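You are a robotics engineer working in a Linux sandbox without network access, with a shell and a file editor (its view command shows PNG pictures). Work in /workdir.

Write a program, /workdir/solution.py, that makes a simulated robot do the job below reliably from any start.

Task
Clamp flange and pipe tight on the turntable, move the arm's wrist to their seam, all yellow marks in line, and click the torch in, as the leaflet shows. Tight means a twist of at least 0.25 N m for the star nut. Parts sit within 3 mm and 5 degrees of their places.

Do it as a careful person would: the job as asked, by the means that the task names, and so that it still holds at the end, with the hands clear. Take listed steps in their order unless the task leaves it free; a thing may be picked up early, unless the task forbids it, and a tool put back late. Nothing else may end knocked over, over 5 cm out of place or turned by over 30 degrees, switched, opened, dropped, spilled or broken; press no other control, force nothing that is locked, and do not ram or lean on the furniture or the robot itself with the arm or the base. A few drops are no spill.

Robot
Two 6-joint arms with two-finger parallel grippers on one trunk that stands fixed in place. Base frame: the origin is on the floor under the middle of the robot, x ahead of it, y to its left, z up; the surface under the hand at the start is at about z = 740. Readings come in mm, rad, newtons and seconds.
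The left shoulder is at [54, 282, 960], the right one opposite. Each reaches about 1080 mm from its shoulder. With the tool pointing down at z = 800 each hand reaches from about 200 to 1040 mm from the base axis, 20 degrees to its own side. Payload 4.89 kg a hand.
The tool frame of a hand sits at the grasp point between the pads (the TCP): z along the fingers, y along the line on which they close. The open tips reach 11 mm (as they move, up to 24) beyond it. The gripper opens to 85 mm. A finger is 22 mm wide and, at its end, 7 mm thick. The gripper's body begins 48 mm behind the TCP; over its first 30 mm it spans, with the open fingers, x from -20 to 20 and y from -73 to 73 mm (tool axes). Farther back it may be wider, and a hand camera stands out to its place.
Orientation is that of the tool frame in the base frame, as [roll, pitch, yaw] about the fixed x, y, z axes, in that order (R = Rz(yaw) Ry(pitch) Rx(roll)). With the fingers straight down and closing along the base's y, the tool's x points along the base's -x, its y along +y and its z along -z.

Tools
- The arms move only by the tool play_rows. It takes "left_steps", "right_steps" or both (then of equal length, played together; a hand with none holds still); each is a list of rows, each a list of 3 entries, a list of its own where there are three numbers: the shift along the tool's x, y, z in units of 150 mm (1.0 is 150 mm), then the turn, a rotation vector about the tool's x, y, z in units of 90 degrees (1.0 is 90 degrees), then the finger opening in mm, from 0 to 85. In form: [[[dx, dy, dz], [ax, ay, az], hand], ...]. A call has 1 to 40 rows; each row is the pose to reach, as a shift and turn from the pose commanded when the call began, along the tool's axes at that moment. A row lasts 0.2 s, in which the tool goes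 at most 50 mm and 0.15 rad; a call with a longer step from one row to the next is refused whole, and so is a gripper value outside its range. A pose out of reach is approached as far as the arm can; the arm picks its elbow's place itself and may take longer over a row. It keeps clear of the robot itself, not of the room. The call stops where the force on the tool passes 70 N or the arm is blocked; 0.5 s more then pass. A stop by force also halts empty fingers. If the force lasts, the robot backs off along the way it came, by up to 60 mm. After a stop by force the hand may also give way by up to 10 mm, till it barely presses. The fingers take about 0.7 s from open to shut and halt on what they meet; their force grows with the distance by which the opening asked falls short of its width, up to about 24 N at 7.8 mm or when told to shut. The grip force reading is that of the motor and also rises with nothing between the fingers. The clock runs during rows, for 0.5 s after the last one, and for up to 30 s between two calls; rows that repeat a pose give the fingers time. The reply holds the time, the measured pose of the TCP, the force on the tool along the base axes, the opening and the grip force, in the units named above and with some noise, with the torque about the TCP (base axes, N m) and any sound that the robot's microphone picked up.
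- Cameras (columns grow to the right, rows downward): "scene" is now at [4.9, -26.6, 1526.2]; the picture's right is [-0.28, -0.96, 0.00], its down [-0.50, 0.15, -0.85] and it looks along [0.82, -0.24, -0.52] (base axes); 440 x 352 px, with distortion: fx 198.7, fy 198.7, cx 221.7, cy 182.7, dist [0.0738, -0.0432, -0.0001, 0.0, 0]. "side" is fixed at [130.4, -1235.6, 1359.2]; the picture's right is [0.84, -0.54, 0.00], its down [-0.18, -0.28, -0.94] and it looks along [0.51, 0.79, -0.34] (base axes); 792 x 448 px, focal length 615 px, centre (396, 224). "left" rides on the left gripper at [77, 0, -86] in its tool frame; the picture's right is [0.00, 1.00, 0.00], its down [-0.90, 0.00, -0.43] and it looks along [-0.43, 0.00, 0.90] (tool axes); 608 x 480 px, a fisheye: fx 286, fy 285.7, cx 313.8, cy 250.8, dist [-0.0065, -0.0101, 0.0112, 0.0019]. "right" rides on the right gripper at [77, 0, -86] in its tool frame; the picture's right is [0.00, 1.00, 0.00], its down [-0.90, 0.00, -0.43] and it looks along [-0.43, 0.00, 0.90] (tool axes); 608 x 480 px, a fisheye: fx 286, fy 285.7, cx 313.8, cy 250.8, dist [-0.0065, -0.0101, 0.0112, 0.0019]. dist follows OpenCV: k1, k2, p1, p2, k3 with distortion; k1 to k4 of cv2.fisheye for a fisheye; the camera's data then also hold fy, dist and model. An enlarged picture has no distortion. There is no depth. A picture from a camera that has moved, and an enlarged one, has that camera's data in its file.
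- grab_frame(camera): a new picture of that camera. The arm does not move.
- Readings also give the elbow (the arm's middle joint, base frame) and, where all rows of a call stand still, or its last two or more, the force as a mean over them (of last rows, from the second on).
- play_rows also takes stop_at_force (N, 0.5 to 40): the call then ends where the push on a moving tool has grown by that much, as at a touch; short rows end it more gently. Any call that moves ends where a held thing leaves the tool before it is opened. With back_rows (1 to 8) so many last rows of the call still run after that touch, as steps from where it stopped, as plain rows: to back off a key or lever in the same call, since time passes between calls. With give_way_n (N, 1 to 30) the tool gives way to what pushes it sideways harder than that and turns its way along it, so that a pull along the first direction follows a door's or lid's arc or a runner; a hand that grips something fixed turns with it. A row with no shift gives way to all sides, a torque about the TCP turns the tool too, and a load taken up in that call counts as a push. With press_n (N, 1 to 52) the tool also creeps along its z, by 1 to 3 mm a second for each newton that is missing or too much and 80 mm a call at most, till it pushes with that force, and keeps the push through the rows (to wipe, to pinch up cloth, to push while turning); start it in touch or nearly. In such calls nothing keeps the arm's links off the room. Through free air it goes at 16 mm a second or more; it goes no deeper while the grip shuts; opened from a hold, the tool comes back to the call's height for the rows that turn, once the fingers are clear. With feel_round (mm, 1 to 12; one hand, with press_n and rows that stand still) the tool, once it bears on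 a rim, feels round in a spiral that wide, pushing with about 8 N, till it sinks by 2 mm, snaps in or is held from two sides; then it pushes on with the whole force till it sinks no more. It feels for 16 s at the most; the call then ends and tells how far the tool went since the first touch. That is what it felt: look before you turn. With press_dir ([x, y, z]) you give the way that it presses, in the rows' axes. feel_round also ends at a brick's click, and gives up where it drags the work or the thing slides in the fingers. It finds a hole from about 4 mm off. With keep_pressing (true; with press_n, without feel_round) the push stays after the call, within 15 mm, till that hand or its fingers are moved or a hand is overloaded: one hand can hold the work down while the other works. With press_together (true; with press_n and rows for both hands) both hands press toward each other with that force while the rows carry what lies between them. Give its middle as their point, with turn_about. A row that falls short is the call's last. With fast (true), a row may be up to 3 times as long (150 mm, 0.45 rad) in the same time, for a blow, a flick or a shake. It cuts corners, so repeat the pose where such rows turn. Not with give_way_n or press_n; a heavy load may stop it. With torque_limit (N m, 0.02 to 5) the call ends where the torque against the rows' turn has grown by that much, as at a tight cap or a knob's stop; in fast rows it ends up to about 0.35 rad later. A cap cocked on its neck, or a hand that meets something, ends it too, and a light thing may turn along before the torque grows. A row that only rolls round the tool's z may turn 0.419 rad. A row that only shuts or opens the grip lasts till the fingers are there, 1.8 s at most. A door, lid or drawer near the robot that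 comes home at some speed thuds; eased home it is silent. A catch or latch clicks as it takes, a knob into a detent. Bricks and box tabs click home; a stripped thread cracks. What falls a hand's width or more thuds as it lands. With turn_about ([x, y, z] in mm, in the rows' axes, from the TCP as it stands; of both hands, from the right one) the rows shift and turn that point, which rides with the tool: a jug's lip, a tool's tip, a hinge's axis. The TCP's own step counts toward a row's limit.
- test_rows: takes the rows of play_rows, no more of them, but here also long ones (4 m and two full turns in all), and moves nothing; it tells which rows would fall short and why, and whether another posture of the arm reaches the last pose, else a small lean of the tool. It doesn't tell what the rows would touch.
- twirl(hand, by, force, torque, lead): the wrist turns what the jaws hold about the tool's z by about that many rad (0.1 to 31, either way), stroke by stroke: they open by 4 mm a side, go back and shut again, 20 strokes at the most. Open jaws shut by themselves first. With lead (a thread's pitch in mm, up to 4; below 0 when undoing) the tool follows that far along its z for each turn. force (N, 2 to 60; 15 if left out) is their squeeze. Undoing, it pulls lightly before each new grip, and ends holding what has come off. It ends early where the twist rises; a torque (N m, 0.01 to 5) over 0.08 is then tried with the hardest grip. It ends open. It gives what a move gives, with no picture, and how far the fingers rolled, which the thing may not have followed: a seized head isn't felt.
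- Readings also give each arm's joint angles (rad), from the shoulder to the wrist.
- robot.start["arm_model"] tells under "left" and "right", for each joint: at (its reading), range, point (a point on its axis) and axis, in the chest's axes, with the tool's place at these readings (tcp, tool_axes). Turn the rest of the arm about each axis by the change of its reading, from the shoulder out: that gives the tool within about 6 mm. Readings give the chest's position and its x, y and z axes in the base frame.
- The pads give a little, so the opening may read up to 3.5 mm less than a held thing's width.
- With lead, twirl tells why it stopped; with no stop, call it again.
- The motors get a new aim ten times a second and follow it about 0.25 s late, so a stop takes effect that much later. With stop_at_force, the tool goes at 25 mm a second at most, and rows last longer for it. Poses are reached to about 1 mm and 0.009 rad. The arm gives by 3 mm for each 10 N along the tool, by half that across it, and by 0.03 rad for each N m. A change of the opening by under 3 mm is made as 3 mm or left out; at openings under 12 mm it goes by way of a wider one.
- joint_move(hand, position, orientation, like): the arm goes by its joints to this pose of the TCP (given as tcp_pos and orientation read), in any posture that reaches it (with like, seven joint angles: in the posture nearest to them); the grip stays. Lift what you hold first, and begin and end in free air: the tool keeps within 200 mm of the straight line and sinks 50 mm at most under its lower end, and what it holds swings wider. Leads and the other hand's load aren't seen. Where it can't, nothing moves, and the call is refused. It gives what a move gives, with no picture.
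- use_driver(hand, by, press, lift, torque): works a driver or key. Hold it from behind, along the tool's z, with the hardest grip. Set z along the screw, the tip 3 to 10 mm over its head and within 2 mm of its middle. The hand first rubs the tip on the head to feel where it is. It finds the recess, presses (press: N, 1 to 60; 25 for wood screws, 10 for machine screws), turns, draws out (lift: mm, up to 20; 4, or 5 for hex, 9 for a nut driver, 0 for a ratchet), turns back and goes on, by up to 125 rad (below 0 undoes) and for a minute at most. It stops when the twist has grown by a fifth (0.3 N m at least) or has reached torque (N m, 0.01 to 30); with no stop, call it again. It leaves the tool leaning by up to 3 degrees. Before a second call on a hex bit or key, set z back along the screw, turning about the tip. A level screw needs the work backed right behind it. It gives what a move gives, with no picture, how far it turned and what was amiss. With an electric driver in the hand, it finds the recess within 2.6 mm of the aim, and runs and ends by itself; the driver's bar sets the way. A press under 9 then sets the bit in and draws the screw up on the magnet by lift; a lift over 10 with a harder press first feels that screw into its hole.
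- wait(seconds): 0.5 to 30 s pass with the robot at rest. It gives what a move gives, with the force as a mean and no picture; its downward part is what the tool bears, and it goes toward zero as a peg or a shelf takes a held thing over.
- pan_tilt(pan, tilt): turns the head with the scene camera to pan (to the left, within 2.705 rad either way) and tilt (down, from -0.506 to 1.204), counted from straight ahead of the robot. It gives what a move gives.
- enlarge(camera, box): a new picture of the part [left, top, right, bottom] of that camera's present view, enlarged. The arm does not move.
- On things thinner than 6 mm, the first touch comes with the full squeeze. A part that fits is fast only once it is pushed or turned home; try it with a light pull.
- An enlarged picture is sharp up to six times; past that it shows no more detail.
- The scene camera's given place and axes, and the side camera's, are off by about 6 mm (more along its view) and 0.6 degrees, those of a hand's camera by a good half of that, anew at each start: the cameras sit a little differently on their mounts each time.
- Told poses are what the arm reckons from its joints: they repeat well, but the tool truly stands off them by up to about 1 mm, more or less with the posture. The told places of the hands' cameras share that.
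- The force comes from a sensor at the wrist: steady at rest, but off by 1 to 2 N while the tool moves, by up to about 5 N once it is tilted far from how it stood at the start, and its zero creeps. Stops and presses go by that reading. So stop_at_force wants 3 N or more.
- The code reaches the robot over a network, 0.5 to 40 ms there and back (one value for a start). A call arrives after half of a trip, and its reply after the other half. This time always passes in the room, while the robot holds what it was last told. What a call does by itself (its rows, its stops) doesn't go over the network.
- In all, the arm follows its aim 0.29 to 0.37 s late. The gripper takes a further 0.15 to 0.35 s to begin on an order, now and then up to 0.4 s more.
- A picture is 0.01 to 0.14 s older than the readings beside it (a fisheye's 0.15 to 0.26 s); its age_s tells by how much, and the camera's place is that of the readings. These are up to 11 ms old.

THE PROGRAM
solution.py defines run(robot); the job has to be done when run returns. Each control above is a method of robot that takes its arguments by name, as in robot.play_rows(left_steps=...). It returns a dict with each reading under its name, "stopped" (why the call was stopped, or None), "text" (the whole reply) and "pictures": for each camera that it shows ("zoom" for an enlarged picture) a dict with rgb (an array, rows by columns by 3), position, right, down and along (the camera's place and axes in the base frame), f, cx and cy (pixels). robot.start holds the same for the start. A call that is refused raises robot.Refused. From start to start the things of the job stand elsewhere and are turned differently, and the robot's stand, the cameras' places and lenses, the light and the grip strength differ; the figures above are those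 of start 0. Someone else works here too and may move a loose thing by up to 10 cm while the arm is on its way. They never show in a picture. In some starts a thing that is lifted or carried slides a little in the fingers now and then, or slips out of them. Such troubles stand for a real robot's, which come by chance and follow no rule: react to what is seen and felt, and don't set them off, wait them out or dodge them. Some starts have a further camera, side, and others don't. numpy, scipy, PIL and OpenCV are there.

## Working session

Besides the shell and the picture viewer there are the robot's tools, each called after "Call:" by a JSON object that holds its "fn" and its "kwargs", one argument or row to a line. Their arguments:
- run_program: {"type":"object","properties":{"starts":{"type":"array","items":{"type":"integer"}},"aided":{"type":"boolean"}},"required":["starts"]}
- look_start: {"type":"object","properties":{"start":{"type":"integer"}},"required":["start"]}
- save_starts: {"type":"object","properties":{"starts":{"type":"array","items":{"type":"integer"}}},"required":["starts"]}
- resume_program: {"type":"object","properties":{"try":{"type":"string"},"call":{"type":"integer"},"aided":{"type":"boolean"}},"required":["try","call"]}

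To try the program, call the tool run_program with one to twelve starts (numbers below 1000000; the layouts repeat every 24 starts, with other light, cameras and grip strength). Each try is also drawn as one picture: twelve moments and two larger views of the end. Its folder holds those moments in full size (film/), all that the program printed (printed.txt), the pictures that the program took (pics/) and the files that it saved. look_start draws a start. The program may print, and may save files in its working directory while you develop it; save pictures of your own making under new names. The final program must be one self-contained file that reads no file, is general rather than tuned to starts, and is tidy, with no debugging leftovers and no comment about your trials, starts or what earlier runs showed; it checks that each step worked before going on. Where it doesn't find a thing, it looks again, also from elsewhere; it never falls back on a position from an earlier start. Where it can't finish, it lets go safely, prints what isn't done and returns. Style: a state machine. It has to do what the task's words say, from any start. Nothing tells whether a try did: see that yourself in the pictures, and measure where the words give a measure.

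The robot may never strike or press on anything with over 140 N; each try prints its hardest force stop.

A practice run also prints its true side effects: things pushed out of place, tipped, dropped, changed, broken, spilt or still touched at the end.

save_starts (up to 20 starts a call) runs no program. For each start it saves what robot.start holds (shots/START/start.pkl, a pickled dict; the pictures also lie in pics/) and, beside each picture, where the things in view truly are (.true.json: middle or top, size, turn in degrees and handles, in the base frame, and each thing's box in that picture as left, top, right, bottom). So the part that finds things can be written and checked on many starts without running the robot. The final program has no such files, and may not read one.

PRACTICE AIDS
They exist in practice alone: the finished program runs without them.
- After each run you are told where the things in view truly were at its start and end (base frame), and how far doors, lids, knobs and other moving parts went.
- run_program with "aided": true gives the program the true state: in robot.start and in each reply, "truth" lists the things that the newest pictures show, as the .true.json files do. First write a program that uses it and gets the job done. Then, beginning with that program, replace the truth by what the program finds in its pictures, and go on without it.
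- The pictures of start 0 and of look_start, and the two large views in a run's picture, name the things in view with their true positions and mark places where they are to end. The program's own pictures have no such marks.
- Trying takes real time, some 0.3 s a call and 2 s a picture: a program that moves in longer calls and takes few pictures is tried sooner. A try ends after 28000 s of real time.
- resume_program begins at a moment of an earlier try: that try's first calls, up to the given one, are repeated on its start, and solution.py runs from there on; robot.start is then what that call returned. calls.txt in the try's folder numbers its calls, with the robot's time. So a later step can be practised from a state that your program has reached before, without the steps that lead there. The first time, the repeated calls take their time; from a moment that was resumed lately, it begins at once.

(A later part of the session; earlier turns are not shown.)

```bash
cd /workdir && ls && wc -l src/*.py && cat src/a_geometry.py src/b_models.py
```

```text
dev
lst.py
mont.py
my
pics
runs
shots
solution.py
src
start0
  246 src/a_geometry.py
  173 src/b_models.py
  188 src/c_vision.py
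  236 src/d_scene.py
  166 src/e_hand.py
  258 src/f_planning.py
  377 src/g_job.py
 1644 total
"""Sets up the pipe-weld trainer as its leaflet shows.

The mandrel, flange, pipe, washer and star nut go onto the turntable's stud, the nut is
tightened, the wrist, forearm and upper arm are turned to their yellow marks, and the torch is
clicked into the wrist. Things are found by fitting their outlines to the pictures of the hand
cameras. Lengths are in mm, angles in degrees, and "height" counts from the bench top.
"""
import collections
import functools
import itertools
from dataclasses import dataclass

import cv2
import numpy as np
from scipy.spatial.transform import Rotation

X, Y, Z = np.eye(3)
BENCH = 740.0


# ---------------------------------------------------------------------------- geometry

def length(v):
    return np.sqrt(np.einsum("...i,...i", v, v))


def unit(v):
    v = np.asarray(v, float)
    return v / (length(v)[..., None] + 1e-12)


def cross(a, b):
    return np.array([a[1] * b[2] - a[2] * b[1], a[2] * b[0] - a[0] * b[2], a[0] * b[1] - a[1] * b[0]])


def spin(vector):
    """The rotation matrix of a rotation vector in degrees."""
    return cv2.Rodrigues(np.radians(np.asarray(vector, float)))[0]


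def turn(axis, angle):
    return spin(unit(axis) * angle)


def angle_between(a, b):
    return np.degrees(np.arccos(np.clip(unit(a) @ unit(b), -1, 1)))


def angle_of(R):
    return np.degrees(np.arccos(np.clip((np.trace(R) - 1) / 2, -1, 1)))


def swing(a, b):
    """The rotation vector that takes direction a to direction b by the shortest way."""
    return unit(cross(a, b)) * angle_between(a, b)


def on_bench(point, height=0.0):
    return np.array([point[0], point[1], BENCH + height])


class Pose:
    def __init__(self, p=(0, 0, 0), R=np.eye(3)):
        self.p, self.R = np.asarray(p, float), R
        self.x, self.y, self.z = R.T

    def __matmul__(self, other):
        return Pose(self.at(other.p), self.R @ other.R)

    def at(self, local):
        return self.p + np.asarray(local, float) @ self.R.T

    def local(self, points):
        return (points - self.p) @ self.R

    def inverse(self):
        return Pose(-self.p @ self.R, self.R.T)

    def shifted(self, shift):
        return Pose(self.p + shift, self.R)

    def turned(self, vector, about):
        R = spin(vector)
        return Pose(about + R @ (self.p - about), R @ self.R)


def about_axis(pose, bearing):
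    return pose @ Pose(R=turn(Z, bearing))


# ---------------------------------------------------------------------------- shapes
# A body is a list of (shape, pose). Each shape answers in its own frame.

def ring(radius, height, count, lobes=0.0):
    """Points and tangents round a circle, or round a six-lobed star with notches that deep."""
    angle = (np.arange(count + 1)[:, None] + [0, 0.01]) * 2 * np.pi / count
    r = radius - lobes * (1 - np.abs(np.cos(3 * angle)))
    points = np.stack([r * np.cos(angle), r * np.sin(angle), np.full_like(r, height)], -1)[:-1]
    return points[:, 0], unit(points[:, 1] - points[:, 0])


class Lathe:
    """A solid of revolution about z, given by (height, radius) pairs from the bottom up."""

    def __init__(self, colour, profile, bores=(), lobes=0.0):
        self.colour, self.lobes = colour, lobes
        bottom, top = profile[0][0], profile[-1][0]
        spans = [(*a, *b) for a, b in zip(profile, profile[1:]) if b[0] > a[0]]
        self.walls = [s for s in spans if s[2] - s[0] >= 4 and not lobes]
        self.cores = [(h0, h1, min(r0, r1) - lobes) for h0, r0, h1, r1 in spans]
        self.hulls = np.array([(h0, h1, max(r0, r1)) for h0, r0, h1, r1 in spans])
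        self.middle = Z * (bottom + top) / 2
        self.extent = np.hypot((top - bottom) / 2, self.hulls[:, 2].max())
        path = np.array([(bottom, 0), *profile, (top, 0)], float)
        circles = [b for a, b, c in zip(path, path[1:], path[2:]) if angle_between(b - a, c - b) > 35]
        circles += [(h, r) for r in bores for h in (bottom, top)]
        self.rims = [ring(r, h, int(np.clip(3 * r, 16, 72)), lobes) for h, r in circles if r > 2]
        skin = []
        for h0, r0, h1, r1 in spans:
            count = round((h1 - h0) / 7)
            for t in (np.arange(count) + 0.5) / max(count, 1):
                points = ring(r0 + t * (r1 - r0) - lobes / 2, h0 + t * (h1 - h0), 12)[0]
                skin.append((points, unit(points * [1, 1, 0])))
        inner = max(bores, default=0)
        faces = [(bottom, inner, profile[0][1]), (top, profile[-1][1], inner)]
        faces += [(a[0], a[1], b[1]) for a, b in zip(profile, profile[1:]) if a[0] == b[0]]
        for h, below, above in faces:
            if abs(below - above) > 3:
                skin.append((ring((below + above) / 2, h, 12)[0], np.tile(Z * np.sign(below - above), (12, 1))))
        self.skin = [np.vstack(column) for column in zip(*skin)]

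    def edges(self, eye):
        lines = []
        for points, tangents in self.rims:
            facing = ((eye - points) * np.cross(tangents, Z)).sum(1) > 0
            near_end = (points[:, 2] > self.middle[2]) == (eye[2] > self.middle[2])
            lines.append((points[facing | near_end], tangents[facing | near_end]) if self.lobes else (points, tangents))
        azimuth, distance = np.arctan2(eye[1], eye[0]), np.hypot(eye[0], eye[1]) + 1e-9
        for h0, r0, h1, r1 in self.walls:
            cosine = (r0 + (r1 - r0) * (eye[2] - h0) / (h1 - h0)) / distance
            if abs(cosine) < 0.97:
                t = np.linspace(0.1, 0.9, int(np.clip((h1 - h0) / 2, 3, 20)))[:, None]
                for a in azimuth + np.arccos(cosine) * np.array([1, -1]):
                    out = np.array([np.cos(a), np.sin(a), 0])
                    along = (r1 - r0) * out + (h1 - h0) * Z
                    lines.append((r0 * out + h0 * Z + t * along, np.tile(unit(along), (len(t), 1))))
        return [np.vstack(column) for column in zip(*lines)]

    def hides(self, points, eye):
        ray = eye - points + 1e-9
        a, b = (ray[:, :2] ** 2).sum(1), (ray[:, :2] * points[:, :2]).sum(1)
        c = (points[:, :2] ** 2).sum(1)
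        hidden = np.zeros(len(points), bool)
        for h0, h1, r in self.cores:
            root = np.sqrt(np.maximum(b * b - a * (c - (r - 0.25) ** 2), 0))
            ends = (np.array([[h0 + 0.25], [h1 - 0.25]]) - points[:, 2]) / ray[:, 2]
            enter = np.maximum(np.maximum((-b - root) / a, ends.min(0)), 0)
            hidden |= enter < np.minimum(np.minimum((-b + root) / a, ends.max(0)), 1)
        return hidden

    def distance(self, points):
        h0, h1, r = self.hulls.T[:, :, None]
        side = np.hypot(points[:, 0], points[:, 1]) - r
        end = np.maximum(h0 - points[:, 2], points[:, 2] - h1)
        outside = np.hypot(np.maximum(side, 0), np.maximum(end, 0))
        return (outside + np.minimum(np.maximum(side, end), 0)).min(0)

    def cloud(self):
        return np.vstack([ring(r, h, 12)[0] for h0, h1, r in self.hulls
                          for h in np.linspace(h0, h1, 2 + int((h1 - h0) / 12))])


class Block:
    """A box between two corners. Only the rim of its top counts as an outline, and only if asked."""

    def __init__(self, colour, xs, ys, zs, outlined=False):
        self.colour, self.outlined = colour, outlined
        self.low, self.high = np.sort(np.array([xs, ys, zs], float)).T
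        self.middle, self.extent = (self.low + self.high) / 2, length(self.high - self.low) / 2
        top = np.array([self.low + (self.high - self.low) * [u, v, 1]
                        for u in (0.1, 0.3, 0.7, 0.9) for v in (0.1, 0.3, 0.7, 0.9)])
        self.skin = [top, np.tile(Z, (len(top), 1))]

    def edges(self, eye):
        corners = self.low + (self.high - self.low) * np.array([[0, 0, 1], [1, 0, 1], [1, 1, 1], [0, 1, 1]])
        t = np.linspace(0.05, 0.95, 30 if self.outlined else 0)[:, None]
        lines = [(a + t * (b - a), np.tile(unit(b - a), (len(t), 1)))
                 for a, b in zip(corners, np.roll(corners, 1, 0))]
        return [np.vstack(column) for column in zip(*lines)]

    def hides(self, points, eye):
        ends = (np.array([self.low + 0.25, self.high - 0.25])[:, None] - points) / (eye - points + 1e-9)
        return np.maximum(ends.min(0).max(1), 0) < np.minimum(ends.max(0).min(1), 1)

    def distance(self, points):
        beyond = np.maximum(self.low - points, points - self.high)
        return length(np.maximum(beyond, 0)) + np.minimum(beyond.max(1), 0)

    def cloud(self):
        counts = 2 + ((self.high - self.low) / 13).astype(int)
        grid = np.array(list(itertools.product(*map(range, counts)))) / (counts - 1)
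        return self.low + grid[((grid == 0) | (grid == 1)).any(1)] * (self.high - self.low)


def placed(shapes, pose=Pose()):
    return [(shape, pose) for shape in shapes]


def cloud(body):
    return np.vstack([pose.at(shape.cloud()) for shape, pose in body])


def bounds(body):
    """The middles and radii of balls round the body's shapes."""
    return (np.array([pose.p + pose.R @ shape.middle for shape, pose in body]),
            np.array([shape.extent for shape, _ in body]))


def hidden(points, eye, body):
    """Which of the points the body hides from the eye."""
    result = np.zeros(len(points), bool)
    if len(points):
        rays = unit(points - eye)
        mean = unit(rays.mean(0))
        fan = np.arccos(min((rays @ mean).min(), 1))
        middles, extents = bounds(body)
        ways = middles - eye
        sizes = extents / length(ways)
        near = (sizes >= 1) | (np.arccos(np.clip(unit(ways) @ mean, -1, 1)) < fan + np.arcsin(np.minimum(sizes, 1)))
        for shape, pose in itertools.compress(body, near):
            result |= shape.hides(pose.local(points), pose.local(eye))
    return result


def clearance(points, body, enough=30.0):
    """The least distance from the points to the body, up to a distance that is enough."""
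    middles, extents = bounds(body)
    gaps = np.sqrt(np.maximum((points ** 2).sum(1) - 2 * middles @ points.T + (middles ** 2).sum(1)[:, None], 0))
    gaps -= extents[:, None]
    least = enough
    for (shape, pose), gap, nearest in zip(body, gaps, gaps.min(1)):
        if nearest < least:
            least = min(least, shape.distance(pose.local(points[gap < least])).min())
    return least


# ---------------------------------------------------------------------------- the hand

CAMERA = Pose([76.7, 0, -86], np.array([[0, 1, 0], [-0.9026, 0, -0.4305], [-0.4305, 0, 0.9026]]).T)
HOUSING = [Block(None, (-28, 28), (-50, 50), (-100, -80)),
           Block(None, (66, 102), (-14, 14), (-128, -88)),
           Block(None, (-57, -25), (-20, 20), (-128, -83)),
           Lathe(None, [(-300, 60), (-190, 60), (-190, 42), (-100, 42)])]


def tip_reach(opening):
    """How far the finger tips stand beyond the TCP."""
    return np.interp(opening, [0, 15, 27, 40, 58, 70, 85], [24.4, 24.7, 24, 22.7, 19.7, 16.5, 11.2])


@functools.lru_cache(maxsize=None)
def fingers(opening):
    tip, half = tip_reach(opening), opening / 2
    shapes = [Block(None, (-21, 21), (-63 - opening / 8, 63 + opening / 8), (-90, -47))]
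    for side in (1, -1):
        shapes += [Block(None, (-11, 11), (side * half, side * (half + 8)), (tip - 18, tip)),
                   Block(None, (-11, 11), (side * half, side * (half + 13)), (tip - 38, tip - 18)),
                   Block(None, (-20, 20), (side * (half + 1), side * min(half + 34, 73)), (-48, tip - 38))]
    return shapes


@functools.lru_cache(maxsize=None)
def hand_cloud(opening):
    return cloud(placed(fingers(opening) + HOUSING))


# ---------------------------------------------------------------------------- the loose things

@dataclass(frozen=True, eq=False)
class Thing:
    """A loose thing. Its z axis points up when it is in place; the torch's points to its tail."""
    name: str
    shapes: list
    colour: str             # what gives it away on the bench
    cue: float              # where along its axis that colour is
    width: float            # across the place where it is gripped to be fitted
    waists: tuple           # where along its axis it can be gripped when it lies, and how wide it is there
    rests: tuple            # the tilts at which it can come to rest, the wanted one first
    grips: tuple = ()       # the grips in which it is fitted: the fingers' slant and place along its axis
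    seat: float = 0.0       # its height on the turntable
    guide: float = 0.0      # the height of the top of what it slides onto
    bearings: tuple = (0,)  # the turns about its axis that look different

    def body(self, pose):
        return placed(self.shapes, pose)

    def points(self):
        return cloud(placed(self.shapes))

    def middle(self):
        return (self.points.min(0) + self.points.max(0)) / 2

    def radius(self):
        return length(self.points - self.middle).max()

    def resting(self, point, tilt, yaw=0.0):
        """Its pose when it rests at that tilt with its cue over the point."""
        R = turn(Z, yaw) @ turn(Y, tilt)
        return Pose(point - self.cue * R[:, 2] * [1, 1, 0] - Z * (self.points @ R[2]).min(), R)


STUD_TOP = 160.5
MANDREL = Thing("mandrel", [Lathe("copper", [(0, 24), (8, 24), (8, 13.35), (34, 13.35), (36, 11.35)], [5.25])],
                "copper", cue=14, width=26.7, waists=((24, 26.7),), rests=(0, 112, 180),
                grips=((25, 29), (12, 39), (0, 39)), seat=67, guide=STUD_TOP)
FLANGE = Thing("flange", [Lathe("steel", [(0, 29), (11.6, 29), (12, 28.6)], [13.65])],
               "steel", cue=6, width=58, waists=((14, 58),), rests=(0, 90),
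               grips=((25, 16), (32, 16), (12, 16), (0, 16)), seat=75, guide=103)
PIPE = Thing("pipe", [Lathe("iron", [(0, 16.85), (50, 16.85)], [13.65])],
             "iron", cue=25, width=33.7, waists=((25, 33.7),), rests=(0, 90),
             grips=((12, 34), (25, 34), (0, 34)), seat=87, guide=103)
WASHER = Thing("washer", [Lathe("brass", [(0, 20), (10, 20)], [5.25])],
               "brass", cue=5, width=40, waists=((14, 40),), rests=(0, 90),
               grips=((12, 16), (0, 16), (25, 16)), seat=137, guide=STUD_TOP)
NUT = Thing("star nut", [Lathe("red", [(15, 21), (27.7, 21), (30, 18.4)], lobes=3.5),
                         Lathe("red", [(0, 10.9), (15, 10.9)], [5])],
            "red", cue=18, width=39.5, waists=((22, 39.5),), rests=(0, 60, 90, 180),
            grips=((0, 21),), seat=147, guide=STUD_TOP, bearings=(0, 10, 20, 30, 40, 50))
TORCH = Thing("torch", [Lathe("copper", [(-115, 0.6), (-100, 2.5), (-100, 6.1), (-86, 8.95), (-56, 8.95)]),
                        Lathe("steel", [(-56, 7.05), (-40, 7.05), (-40, 8), (-34, 11), (0, 11), (0, 15.95),
                                        (7.1, 15.95)]),
                        Lathe("iron", [(7.1, 13.45), (62, 13.45), (70, 10.2)]), Lathe("brass", [(70, 6.8), (76, 6.8)])],
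              "copper", cue=-76, width=26.9, waists=((28, 26.9), (50, 26.9), (-22, 22), (-68, 17.9)), rests=(90,),
              guide=60, grips=tuple((slant, along) for along in (28, 42, 55) for slant in (90, 75, 105, 60, 120)))
PARTS = [MANDREL, FLANGE, PIPE, WASHER, NUT]

STAND = Thing("torch stand", [Lathe("iron", [(4, 18), (122, 18)], [12.8]), Block(None, (-12, 12), (-52, 52), (0, 7)),
                              Block("plate", (-30, 30), (-30, 30), (0, 4), outlined=True)],
              "iron", cue=0, width=36, waists=(), rests=(0,))
LEAFLET = [Block("paper", (0, 298), (-210, 210), (-3, 0), outlined=True)]


# ---------------------------------------------------------------------------- the rig

STUD = Pose([-100, 210, 0])
PLATE = Block("plate", (-170, 45), (-50, 285), (0, 8), outlined=True)
COLUMN = Lathe(None, [(8, 34), (21, 34), (21, 18), (180.5, 18), (180.5, 35.5), (187.3, 35.5)])
DRIVE = [Block("green", (-50, 50), (-50, 50), (8, 54)), Block(None, (50, 125), (-21, 21), (8, 52))]
TURNTABLE = Lathe(None, [(58.5, 44.8), (67, 44.8), (67, 4.85), (STUD_TOP - 1, 4.85), (STUD_TOP, 4)])
HUB = Lathe("teal", [(188, 22), (215, 22)])
UPPER_LINK = Block("teal", (0, 120), (-14, 14), (191, 213))
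ELBOW = [Lathe("teal", [(148, 20.5), (180.5, 20.5)]), Lathe(None, [(180.5, 35.5), (187.3, 35.5)]),
         Block("teal", (0, 60), (-11, 11), (150, 172))]
WRIST_DIAL = [Lathe(None, [(-40.5, 18), (-32, 18)]), Lathe("teal", [(-32, 18), (-22, 18)])]
SOCKET = Lathe("teal", [(-15, 18), (15, 18)], [12.6])
HANDLE_STEM = Lathe(None, [(18, 3.5), (36, 3.5)])
UPPER_KNOB = Lathe("red", [(215, 8), (224, 11), (249.3, 11), (252.3, 8)])
FORE_KNOB = Lathe("red", [(172, 8), (181, 11), (207, 11), (210, 8)])
WRIST_KNOB = Lathe("red", [(36, 6.5), (37.5, 8), (68.5, 8), (70, 6.5)])
COLLAR_TOP = np.array([-8.0, 27.9])     # of the torch in the socket: ahead of and above the wrist's axis
BENCH_TOP = Block(None, (-345, 390), (-480, 780), (-40, 0))
FLOORS = [BENCH_TOP, PLATE, *STAND.shapes[1:]]
BENCH_BACK = [Block(None, (240, 390), (-480, 780), (0, 120)), Block(None, (370, 400), (-480, 780), (0, 500))]


@dataclass(frozen=True, eq=False)
class Joint:
    name: str
    index: int
    goal: float             # where its yellow marks are in line
    detents: range
    knob: Lathe
    width: float
    grip: float             # how far along the knob's axis it is gripped
    lag: float              # how far it stays behind the hand that turns it


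DETENT_PULL = 2.0           # from how far a detent draws its joint in
WRIST = Joint("wrist", 2, 45, range(0, 61, 15), WRIST_KNOB, width=16, grip=54, lag=2)
FOREARM = Joint("forearm", 1, 90, range(15, 121, 15), FORE_KNOB, width=22, grip=202, lag=3)
UPPER_ARM = Joint("upper arm", 0, 0, range(-15, 106, 15), UPPER_KNOB, width=22, grip=240, lag=0.3)
JOINTS = [UPPER_ARM, FOREARM, WRIST]


class Rig:
    """The turntable and the teaching arm, with the origin on the bench under the column."""

    def __init__(self, base, angles):
        self.base, self.angles = base, np.array(angles, float)
        self.stud = base @ STUD
        self.upper = base @ Pose(R=turn(Z, 90 + angles[0]))
        self.fore = self.upper @ Pose([120, 0, 0], turn(Z, angles[1]))
        self.socket = self.fore @ Pose([100, 0, 161], turn(X, -angles[2]))
        self.knobs = [self.upper @ Pose([120, 0, 0]), self.fore @ Pose([48.2, 0, 0]),
                      self.socket @ Pose(R=turn(X, -90))]
        self.hinges = [(base.p, base.z), (self.fore.p, base.z), (self.socket.p, -self.socket.x)]

    def changed(self, shift=np.zeros(3), yaw=0.0, bends=np.zeros(3)):
        return Rig(Pose(self.base.p + shift, turn(Z, yaw) @ self.base.R), self.angles + bends)

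    def bent(self, joint, angle):
        return self.changed(bends=np.eye(3)[joint.index] * (angle - self.angles[joint.index]))

    def fixed(self):
        return placed([PLATE, COLUMN], self.base) + placed([TURNTABLE, *DRIVE], self.stud)

    def arm(self):
        return (placed([HUB, UPPER_LINK], self.upper) + placed([HUB, *ELBOW], self.fore)
                + placed(WRIST_DIAL, self.socket @ Pose(R=turn(Y, 90)))
                + [(SOCKET, self.socket), (HANDLE_STEM, self.knobs[2])]
                + [(joint.knob, pose) for joint, pose in zip(JOINTS, self.knobs)])

    def body(self):
        return self.fixed() + self.arm()
```

```bash
cd /workdir && cat src/c_vision.py
```

```text
# ---------------------------------------------------------------------------- pictures

# Colours are told apart by their hue, saturation and lightness against the bench's wood.
COLOURS = {"red": [(-33, 5), (0.45, 9), (-9, 9)], "copper": [(-58, -33), (0.42, 9), (-9, 9)],
           "brass": [(-90, -62), (0.48, 9), (-9, 9)], "green": [(-130, -92), (0.15, 0.6), (-0.7, 9)],
           "teal": [(-180, -130), (0.17, 9), (-9, -0.1)], "steel": [(-180, 180), (0, 0.14), (-0.7, 9)],
           "plate": [(-180, 180), (0, 0.15), (-0.9, 0)], "iron": [(-180, 180), (0, 0.36), (-9, -0.42)],
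           "paper": [(-180, 180), (0, 0.14), (-0.35, 9)]}


class View:
    """A picture of a hand camera, with the camera's pose and the fingers that stand in its way."""

    def __init__(self, picture, tool, opening, mount, white):
        self.lens, self.tool, self.white = picture, tool, white
        self.rgb = np.asarray(picture["rgb"], np.float32)
        self.smooth = cv2.GaussianBlur(self.rgb, (0, 0), 1.0)
        self.size = np.array(self.rgb.shape[1::-1])
        self.told = Pose(tool.at(CAMERA.p), np.array([picture[k] for k in ("right", "down", "along")]).T)
        self.fingers = placed(fingers(round(opening)), tool)
        self.calibrate(mount)

    def calibrate(self, mount):
        self.camera = self.told @ Pose(mount[:3], spin(mount[3:]))

    def tints(self):
        red, green, blue = np.log((cv2.GaussianBlur(self.rgb, (0, 0), 0.7) + 8) / (self.white + 8)).transpose(2, 0, 1)
        u, v = red - green + 0.1, blue - green - 0.24
        shade = np.dstack([np.degrees(np.arctan2(v, u)), np.hypot(u, v), (red + green + blue) / 3])
        return {name: np.float32(cv2.inRange(shade, *np.array(limits, float).T) > 0) for name, limits in COLOURS.items()}

    @functools.lru_cache(maxsize=4)
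    def ridges(self, blur):
        """How clear an edge there is near each pixel, for eight directions of its normal."""
        image = cv2.GaussianBlur(self.rgb, (0, 0), blur)
        across, down = (cv2.Sobel(image, -1, *order) * blur / 8 for order in ((1, 0), (0, 1)))
        slopes = [length(across * np.cos(a) + down * np.sin(a)) for a in np.arange(8) * np.pi / 8]
        return np.array([np.tanh(np.maximum(slopes[k] - slopes[k - 4], 0) / 12) for k in range(8)], np.float32)

    def pixels(self, points):
        return project(self.lens, self.camera.local(points))

    def scale(self, point):
        """Pixels to the mm at that point."""
        return self.lens["f"] / length(point - self.camera.p)

    def shows(self, points, blockers, margin=3):
        pixels = self.pixels(points)
        inside = ((pixels > margin) & (pixels < self.size - 1 - margin)).all(1)
        inside &= unit(self.camera.local(points))[:, 2] > 0.55
        inside[inside] = ~hidden(points[inside], self.camera.p, list(blockers) + self.fingers)
        return inside

    def outline(self, body, blockers=()):
        """The body's visible edges: their points on each shape, and all their pixels and normals."""
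        edges = [shape.edges(pose.local(self.camera.p)) for shape, pose in body]
        points = np.vstack([pose.at(e[0]) for (_, pose), e in zip(body, edges)])
        tangents = np.vstack([e[1] @ pose.R.T for (_, pose), e in zip(body, edges)])
        seen = self.shows(points, body + list(blockers))
        pixels = self.pixels(points[seen])
        along = unit(self.pixels(points[seen] + 0.05 * tangents[seen]) - pixels)
        picks = np.split(seen, np.cumsum([len(e[0]) for e in edges])[:-1])
        return [e[0][pick] for e, pick in zip(edges, picks)], pixels, along[:, ::-1] * [-1, 1]

    def surface(self, body, blockers=()):
        """Points on the body's visible faces, by their colour."""
        faces = {}
        for shape, pose in body:
            points, normals = pose.at(shape.skin[0]), shape.skin[1] @ pose.R.T
            points = points[(unit(self.camera.p - points) * normals).sum(1) > 0.4]
            points = points[self.shows(points, body + list(blockers))]
            if len(points) and shape.colour:
                faces.setdefault(shape.colour, []).append(points)
        return {colour: np.vstack(points) for colour, points in faces.items()}

    def spots(self, points):
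        """The rows and columns in which the points show."""
        pixels = np.clip(self.pixels(points.reshape(-1, 3)).round(), 0, self.size - 1).astype(int)
        return pixels[:, 1].reshape(points.shape[:-1]), pixels[:, 0].reshape(points.shape[:-1])

    def colouring(self, body, shifts, blockers=()):
        """For each shift of the body, the share of its visible faces that have their colour."""
        hits = [self.tints[colour][self.spots(points + shifts[:, None])]
                for colour, points in self.surface(body, blockers).items()]
        return np.hstack(hits).mean(1) if hits else np.zeros(len(shifts))

    def likeness(self, body, shifts, slack, blockers=()):
        """For each shift of the body, how well it suits the picture if it may be off by the slack."""
        edges, _, normals = self.outline(body, blockers)
        points = np.vstack([pose.at(p) for (_, pose), p in zip(body, edges)])
        if len(points) < 20:
            return np.zeros(len(shifts))
        some = np.linspace(0, len(points) - 1, min(len(points), 160)).astype(int)
        ways = np.round(np.arctan2(normals[some, 1], normals[some, 0]) * 8 / np.pi).astype(int) % 8
        ridges = self.ridges(max(round(slack * self.scale(points[0])), 1))
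        edge = ridges[(ways, *self.spots(points[some] + shifts[:, None]))].sum(1) / (len(some) + 8)
        return edge + 0.4 * self.colouring(body, shifts, blockers)

    def snap(self, pixels, normals, width):
        """How far along each normal the nearest clear edge lies, and how much to trust it."""
        steps = np.arange(-width - 1, width + 1.01, 0.5)
        along = normals[:, ::-1] * [1, -1]
        strip = 0
        for side in (-2, 0, 2):
            at = (pixels[:, None] + steps[:, None] * normals[:, None] + side * along[:, None]).astype(np.float32)
            strip = strip + cv2.remap(self.smooth, at[..., 0], at[..., 1], cv2.INTER_CUBIC,
                                      borderMode=cv2.BORDER_REPLICATE) / 3
        slope = length(strip[:, 2:] - strip[:, :-2])
        before, here, after, steps = slope[:, :-2], slope[:, 1:-1], slope[:, 2:], steps[2:-2]
        merit = np.minimum(here, 25) * np.exp(-0.5 * (steps / (0.6 * width)) ** 2)
        merit *= (here >= before) & (here > after) & (here > 3)
        best = np.arange(len(pixels)), merit.argmax(1)
        bend = np.minimum(before[best] - 2 * here[best] + after[best], -1e-6)
        offset = steps[best[1]] + np.clip(0.25 * (before[best] - after[best]) / bend, -0.5, 0.5)
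        return offset, np.minimum(here[best] / 12, 1) * (merit[best] > 0)

    def support(self, body, blockers=()):
        """The share of the body's visible outline that lies on an edge in the picture."""
        _, pixels, normals = self.outline(body, blockers)
        if len(pixels) < 20:
            return 0.0
        offset, trust = self.snap(pixels, normals, 4)
        slack = 0.7 + 0.25 * self.scale(body[0][1].p)
        return float(np.mean((np.abs(offset) < slack) * np.minimum(2 * trust, 1)))

    def quality(self, body, blockers=()):
        """How surely the body is there, from 0 to 1.5, by its edges and its colours."""
        return self.support(body, blockers) + 0.5 * self.colouring(body, np.zeros((1, 3)), blockers)[0]


def project(lens, points):
    """The pixels of points that are given in the camera's frame."""
    across, depth = points[:, :2], points[:, 2]
    if lens.get("model") == "fisheye":
        angle = np.arctan2(length(across), depth)
        radius = angle * np.polyval([*lens["dist"][::-1], 1], angle ** 2)
        across = unit(across) * radius[:, None]
    else:
        across = across / np.maximum(depth, 1)[:, None]
    return across * [lens["f"], lens.get("fy", lens["f"])] + [lens["cx"], lens["cy"]]


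def lattice(reach, pitch, axes=(X, Y)):
    steps = np.arange(-(reach // pitch), reach // pitch + 1) * pitch
    return np.array(list(itertools.product(steps, repeat=len(axes)))) @ np.array(axes)


def match(view, guesses, build, shifts, slack, blockers=()):
    """The guess, and the shift of its body, that suit the picture best, and how well."""
    scores = np.array([view.likeness(build(guess), shifts, slack, blockers) for guess in guesses])
    best, shift = np.unravel_index(scores.argmax(), scores.shape)
    return guesses[best], shifts[shift], scores.max()


def fit(views, build, spread, widths, blockers=()):
    """The parameters at which build(parameters, view) gives a body that lies on the views' edges.

    The parameters start at zero and are expected to stay within about their spread. The widths
    are the search widths for edges, in pixels, from round to round.
    """
    spread = np.asarray(spread, float)
    x = np.zeros(len(spread))
    for width in widths:
        rows, gaps, trusts = [], [], []
        for view in views:
            points, pixels, normals = view.outline(build(x, view), blockers)
            if not len(pixels):
                continue
            columns = []
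            for step in np.eye(len(x)) * 0.02:
                moved = np.vstack([pose.at(p) for (_, pose), p in zip(build(x + step, view), points)])
                columns.append(((view.pixels(moved) - pixels) * normals).sum(1) / 0.02)
            gap, trust = view.snap(pixels, normals, width)
            rows.append(np.array(columns).T), gaps.append(gap), trusts.append(trust)
        if not rows:
            break
        slopes, gap, trust = np.vstack(rows), np.concatenate(gaps), np.concatenate(trusts)
        prior = (max(width / 2, 2) / spread) ** 2
        change = np.zeros(len(x))
        for softness in np.geomspace(width, max(width / 6, 0.5), 6):
            weight = trust ** 2 / (1 + ((gap - slopes @ change) / softness) ** 2)
            weighted = slopes.T * weight
            change = np.linalg.solve(weighted @ slopes + np.diag(prior), weighted @ gap - prior * x)
        x += change
    return x
```

```bash
cd /workdir && cat src/d_scene.py
```

```text
# ---------------------------------------------------------------------------- finding things

LIKELY, SURE = 0.55, 0.95       # a likeness that is worth a close look, and a quality that settles it


def nudged(pose, x, frame=np.eye(3)):
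    """The pose, shifted by the first three numbers and turned by the last three, along the frame's axes."""
    return pose.turned(frame @ x[3:6], pose.p).shifted(frame @ x[:3])


def widths_for(view, point, doubt):
    """Search widths in pixels that start wide enough for a doubt of so many mm."""
    return np.geomspace(max(doubt * view.scale(point), 4), 2.5, 5).round()


def wood_colour(view):
    """The colour of the bench top, from its warm pixels that aren't overexposed."""
    points = on_bench(view.tool.p + 220 * X) + lattice(260, 6)
    rgb = view.smooth[view.spots(points[view.shows(points, [])])]
    warmth = np.log((rgb[:, 0] + 8) / (rgb[:, 2] + 8))
    wood = rgb[(warmth > 0.18) & (warmth < 0.6) & (rgb.max(1) < 253)]
    return np.percentile(wood, 60, axis=0) if len(wood) > 50 else np.median(rgb, axis=0)


def patches(view, colour, middle, blockers):
    """The places on the bench, round the middle, where a patch of the colour stands out."""
    points = on_bench(middle, 12) + lattice(640, 5)
    tinted = view.tints[colour][view.spots(points)].reshape(round(len(points) ** 0.5), -1)
    contrast = cv2.GaussianBlur(tinted, (0, 0), 3) - cv2.GaussianBlur(tinted, (0, 0), 9)
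    peaks = points[((contrast == cv2.dilate(contrast, np.ones((9, 9)))) & (contrast > 0.04)).ravel()]
    return peaks[view.shows(peaks, blockers)]


def find_rig(view):
    """The rig with its joints at their detents, or None."""
    guesses = [Rig(Pose(on_bench(view.tool.p + [ahead, aside, 0]), turn(Z, yaw)), [90, 45, 0])
               for ahead in (130, 280, 430) for aside in range(-450, 451, 150) for yaw in range(-28, 29, 7)]
    rig, shift, _ = match(view, guesses, Rig.fixed, lattice(75, 7.5), 4)
    guesses = [rig.changed(shift, yaw) for yaw in range(-6, 7, 2)]
    rig, shift, _ = match(view, guesses, Rig.fixed, lattice(21, 3), 1.5)
    rig = rig.changed(shift)
    x = fit([view], lambda x, _: rig.changed(x * [1, 1, 0], x[2]).fixed(), [5, 5, 3], (4, 3, 2))
    rig = find_detents(view, rig.changed(x * [1, 1, 0], x[2]))
    return rig if view.support(rig.fixed(), rig.arm()) > 0.45 else None


def find_detents(view, rig):
    for joint in JOINTS * 2:
        guesses = [rig.bent(joint, angle) for angle in joint.detents]
        rig = match(view, guesses, Rig.arm, lattice(4, 2), 2, rig.fixed())[0]
    return rig


def calibrate(hand, views, rig, rig_doubt):
    """Finds how the hand's camera sits on its mount, and the rig's exact place, from views of the rig."""
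    def build(x, view):
        seen_from = view.camera @ (view.told @ Pose(x[:3], spin(x[3:6]))).inverse()
        return [(shape, seen_from @ pose) for shape, pose in rig.changed(x[6:9], x[9]).body()]

    for view in views:
        view.calibrate(np.zeros(6))
    spread = [3, 3, 3, 0.35, 0.35, 0.35] + [rig_doubt * k for k in (1, 1, 0.1, 0.1)]
    x = fit(views, build, spread, (12, 8, 6, 4, 3, 2.5, 2.5))
    hand.mount = x[:6]
    for view in views:
        view.calibrate(hand.mount)
    return rig.changed(x[6:9], x[9])


def in_sight(view, thing, pose, blockers):
    """One if enough of the thing shows in the view to judge it by, else less."""
    return min(view.shows(pose.at(thing.points), blockers).mean() / 0.6, 1)


def rough_pose(view, thing, spot, tilts, blockers):
    """How well the thing suits the view, resting at one of the tilts near the spot, and in which pose."""
    yaws = range(0, 360, 4 if thing is TORCH else 15)
    guesses = [thing.resting(spot, tilt, yaw) for tilt in tilts for yaw in (yaws if tilt % 180 else thing.bearings)]
    pose, shift, score = match(view, guesses, thing.body, lattice(66 if thing is STAND else 22, 2), 1.5, blockers)
    pose = pose.shifted(shift)
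    return score * in_sight(view, thing, pose, blockers), pose


class Scene:
    """What is known of the things on the bench."""

    def __init__(self, rig):
        self.rig, self.leaflet = rig, None
        self.loose = {}         # the poses of the things that lie about
        self.fitted = []        # the parts that sit on the stud, and the torch once it is in

    def seat(self, thing):
        if thing is TORCH:
            return self.rig.socket @ Pose(15 * Z)
        return self.rig.stud @ Pose(thing.seat * Z)

    def gap(self, thing, pose):
        """How far out of its seat the thing is at that pose; infinite if it isn't on the way in."""
        offset = self.seat(thing).local(pose.p)
        return offset[2] if length(offset[:2]) < 12 and offset[2] > -5 else np.inf

    def stack(self):
        return [item for part in self.fitted if part is not TORCH for item in part.body(self.seat(part))]

    def torch_in_socket(self):
        return TORCH in self.fitted or TORCH in self.loose and self.gap(TORCH, self.loose[TORCH]) < 4

    def arm(self, rig, without=None):
        carries = without is not TORCH and self.torch_in_socket()
        return rig.arm() + (TORCH.body(rig.socket @ Pose(15 * Z)) if carries else [])

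    def clutter(self, without=None):
        body = placed(LEAFLET, self.leaflet) if self.leaflet else []
        return body + [item for thing, pose in self.loose.items() for item in thing.body(pose)
                       if thing is not without and not (thing is TORCH and self.torch_in_socket())]

    def visible(self, without=None):
        """All that can hide something."""
        return self.rig.fixed() + self.arm(self.rig, without) + self.stack() + self.clutter(without)

    def floor(self, point):
        """The point of the rig's plate or of the bench's free front part under that point, or None."""
        local = (self.rig.base.local(point) * [1, 1, 0])[None]
        if BENCH_TOP.distance(local - Z)[0] > 0 or BENCH_BACK[0].distance(local + Z)[0] < 0:
            return None
        return on_bench(point, PLATE.high[2] if PLATE.distance(local + Z)[0] < 0 else 0)

    def find_leaflet(self, view):
        def standing(point, yaw, lean):
            return Pose(point, turn(Z, yaw) @ turn(Y, lean - 90))

        sheet, blockers = functools.partial(placed, LEAFLET), self.rig.body()
        guesses = [standing(self.rig.base.at([x, y, 0]), yaw, 23)
                   for yaw in range(-24, 25, 4) for x in (50, 170) for y in range(130, 620, 120)]
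        pose, shift, _ = match(view, guesses, sheet, lattice(60, 6), 4, blockers)
        guesses = [standing(pose.p + shift, np.degrees(np.arctan2(-pose.y[0], pose.y[1])) + yaw, lean)
                   for yaw in range(-6, 7, 2) for lean in range(17, 30, 3)]
        pose, shift, score = match(view, guesses, sheet, lattice(21, 3), 2, blockers)
        if score > 0.75:
            self.leaflet = pose.shifted(shift)

    def search(self, hand, view, thing, thorough=False):
        """Looks closely at the likeliest places for the thing in the view. True if it is at one of them."""
        blockers = self.visible(without=thing)
        spots = list(patches(view, thing.colour, self.rig.base.at(BENCH_TOP.middle), blockers))
        if thorough and thing in (FLANGE, PIPE):
            tiles = PLATE.middle + lattice(180, 36)
            spots += list(self.rig.base.at(tiles[PLATE.distance(tiles) < 0]))
        spots = [spot for spot in map(self.floor, spots) if spot is not None]
        tilts = thing.rests if thorough else thing.rests[:1]
        ranked = sorted((rough_pose(view, thing, spot, tilts, blockers) for spot in spots), key=lambda r: -r[0])
        return any(self.inspect(hand, thing, pose) for score, pose in ranked[:3] if score > LIKELY)

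    def inspect(self, hand, thing, expected):
        """Looks closely where the thing is expected and notes its pose. True if it is there."""
        return self.identify(hand.look_at(expected.at(thing.middle), thing.radius + 22), thing, expected)

    def identify(self, view, thing, expected):
        blockers, spot = self.visible(without=thing), self.floor(expected.at(thing.middle))
        if spot is None:
            return False
        spot = on_bench(expected.at(thing.cue * Z), spot[2] - BENCH)
        sightings = []
        for tilt in thing.rests:
            pose = rough_pose(view, thing, spot, [tilt], blockers)[1]
            spread = [3, 3, 2, 3, 3, 6] if tilt % 180 else [3, 3, 0.1, 0.1, 0.1, 6]
            x = fit([view], lambda x, _: thing.body(nudged(pose, x)), spread, widths_for(view, pose.p, 4), blockers)
            pose = nudged(pose, x)
            sightings.append((view.quality(thing.body(pose), blockers) * in_sight(view, thing, pose, blockers), pose))
        quality, pose = max(sightings, key=lambda s: s[0] + 0.08 * (s is sightings[0]))
        note("identify", thing.name, [round(s[0], 2) for s in sightings], pose.p, pose.z)
        if quality > SURE:
            self.loose[thing] = pose
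        return quality > SURE

    def find_at_seat(self, view, thing):
        """Notes the thing's pose if it is on the stud or in the socket, whether home or not. True if it is."""
        seat, blockers = self.seat(thing), self.visible(without=thing)
        guesses = [about_axis(seat, bearing).shifted(gap * seat.z)
                   for gap in np.arange(0, thing.guide - thing.seat + 5, 4) for bearing in thing.bearings]
        pose, shift, _ = match(view, guesses, thing.body, lattice(2, 1, [seat.z]), 1, blockers)
        pose = pose.shifted(shift)
        x = fit([view], lambda x, _: thing.body(nudged(pose, x, seat.R)), [0.6, 0.6, 2, 1, 1, 6],
                widths_for(view, pose.p, 2.5), blockers)
        pose = nudged(pose, x, seat.R)
        quality = view.quality(thing.body(pose), blockers)
        note("at seat", thing.name, round(quality, 2), seat.local(pose.p), np.round(pose.z, 3).tolist())
        self.loose.pop(thing, None)
        if quality > SURE - 0.1:
            self.loose[thing] = pose
        return thing in self.loose

    def read_joints(self, view):
        """Notes how the teaching arm's joints stand. True if the arm is seen to stand so."""
        blockers = self.rig.fixed() + self.stack() + self.clutter()
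        for reach, pitch in ((6, 2), (48, 3)):
            rig = self.rig
            for joint in JOINTS * 2:
                guesses = [rig.bent(joint, rig.angles[joint.index] + bend) for bend in range(-reach, reach + 1, pitch)]
                rig = match(view, guesses, self.arm, np.zeros((1, 3)), 2, blockers)[0]
            x = fit([view], lambda x, _: self.arm(rig.changed(x[3:], bends=x[:3])), [3, 3, 3, 0.3, 0.3, 0.3],
                    widths_for(view, rig.socket.p, 4), blockers)
            support = view.support(self.arm(rig.changed(x[3:], bends=x[:3])), blockers)
            note("joints", rig.angles + x[:3], x[3:], round(support, 2))
            if support > 0.45:
                angles = rig.angles + x[:3]
                detents = np.round(angles / 15) * 15
                self.rig = Rig(rig.base, np.where(np.abs(angles - detents) < DETENT_PULL, detents, angles))
                return True
        return False

    def measure_load(self, view, load, mate):
        """Notes how the load sits in the fingers; gives how far off its mate seems in the same view."""
        thing, tool = load.thing, view.tool
        shifts = np.vstack([lattice(12, 1, (tool.x, tool.z)) + k * tool.y for k in (-1, 0, 1)])

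        def moved(pose, x):
            return about_axis(nudged(pose, x, tool.R), x[9])

        sightings = []
        for middle in (0, 8, -8, 16, -16, 24, -24):
            guesses = [about_axis((tool @ load.pose).turned((middle + k) * tool.y, tool.at(10 * Z)), bearing)
                       for k in (-3, 0, 3) for bearing in thing.bearings]
            pose, shift, _ = match(view, guesses, thing.body, shifts, 0.7)
            pose = pose.shifted(shift)
            x = fit([view], lambda x, _: thing.body(moved(pose, x)) + [(s, p.shifted(x[6:9])) for s, p in mate],
                    [6, 1, 6, 1, 4, 1, 0.5, 0.5, 0.3, 6], widths_for(view, pose.p, 2))
            sightings.append((view.quality(thing.body(moved(pose, x))) - 0.004 * abs(middle), moved(pose, x), x[6:9]))
        quality, pose, offset = max(sightings, key=lambda sighting: sighting[0])
        note("load", thing.name, [round(float(s[0]), 2) for s in sightings], "moved", (tool.inverse() @ pose).p - load.pose.p,
             tool.R.T @ swing((tool @ load.pose).z, pose.z), "mate", offset)
        if quality > SURE - 0.1:
            load.pose = tool.inverse() @ pose
        return offset
```

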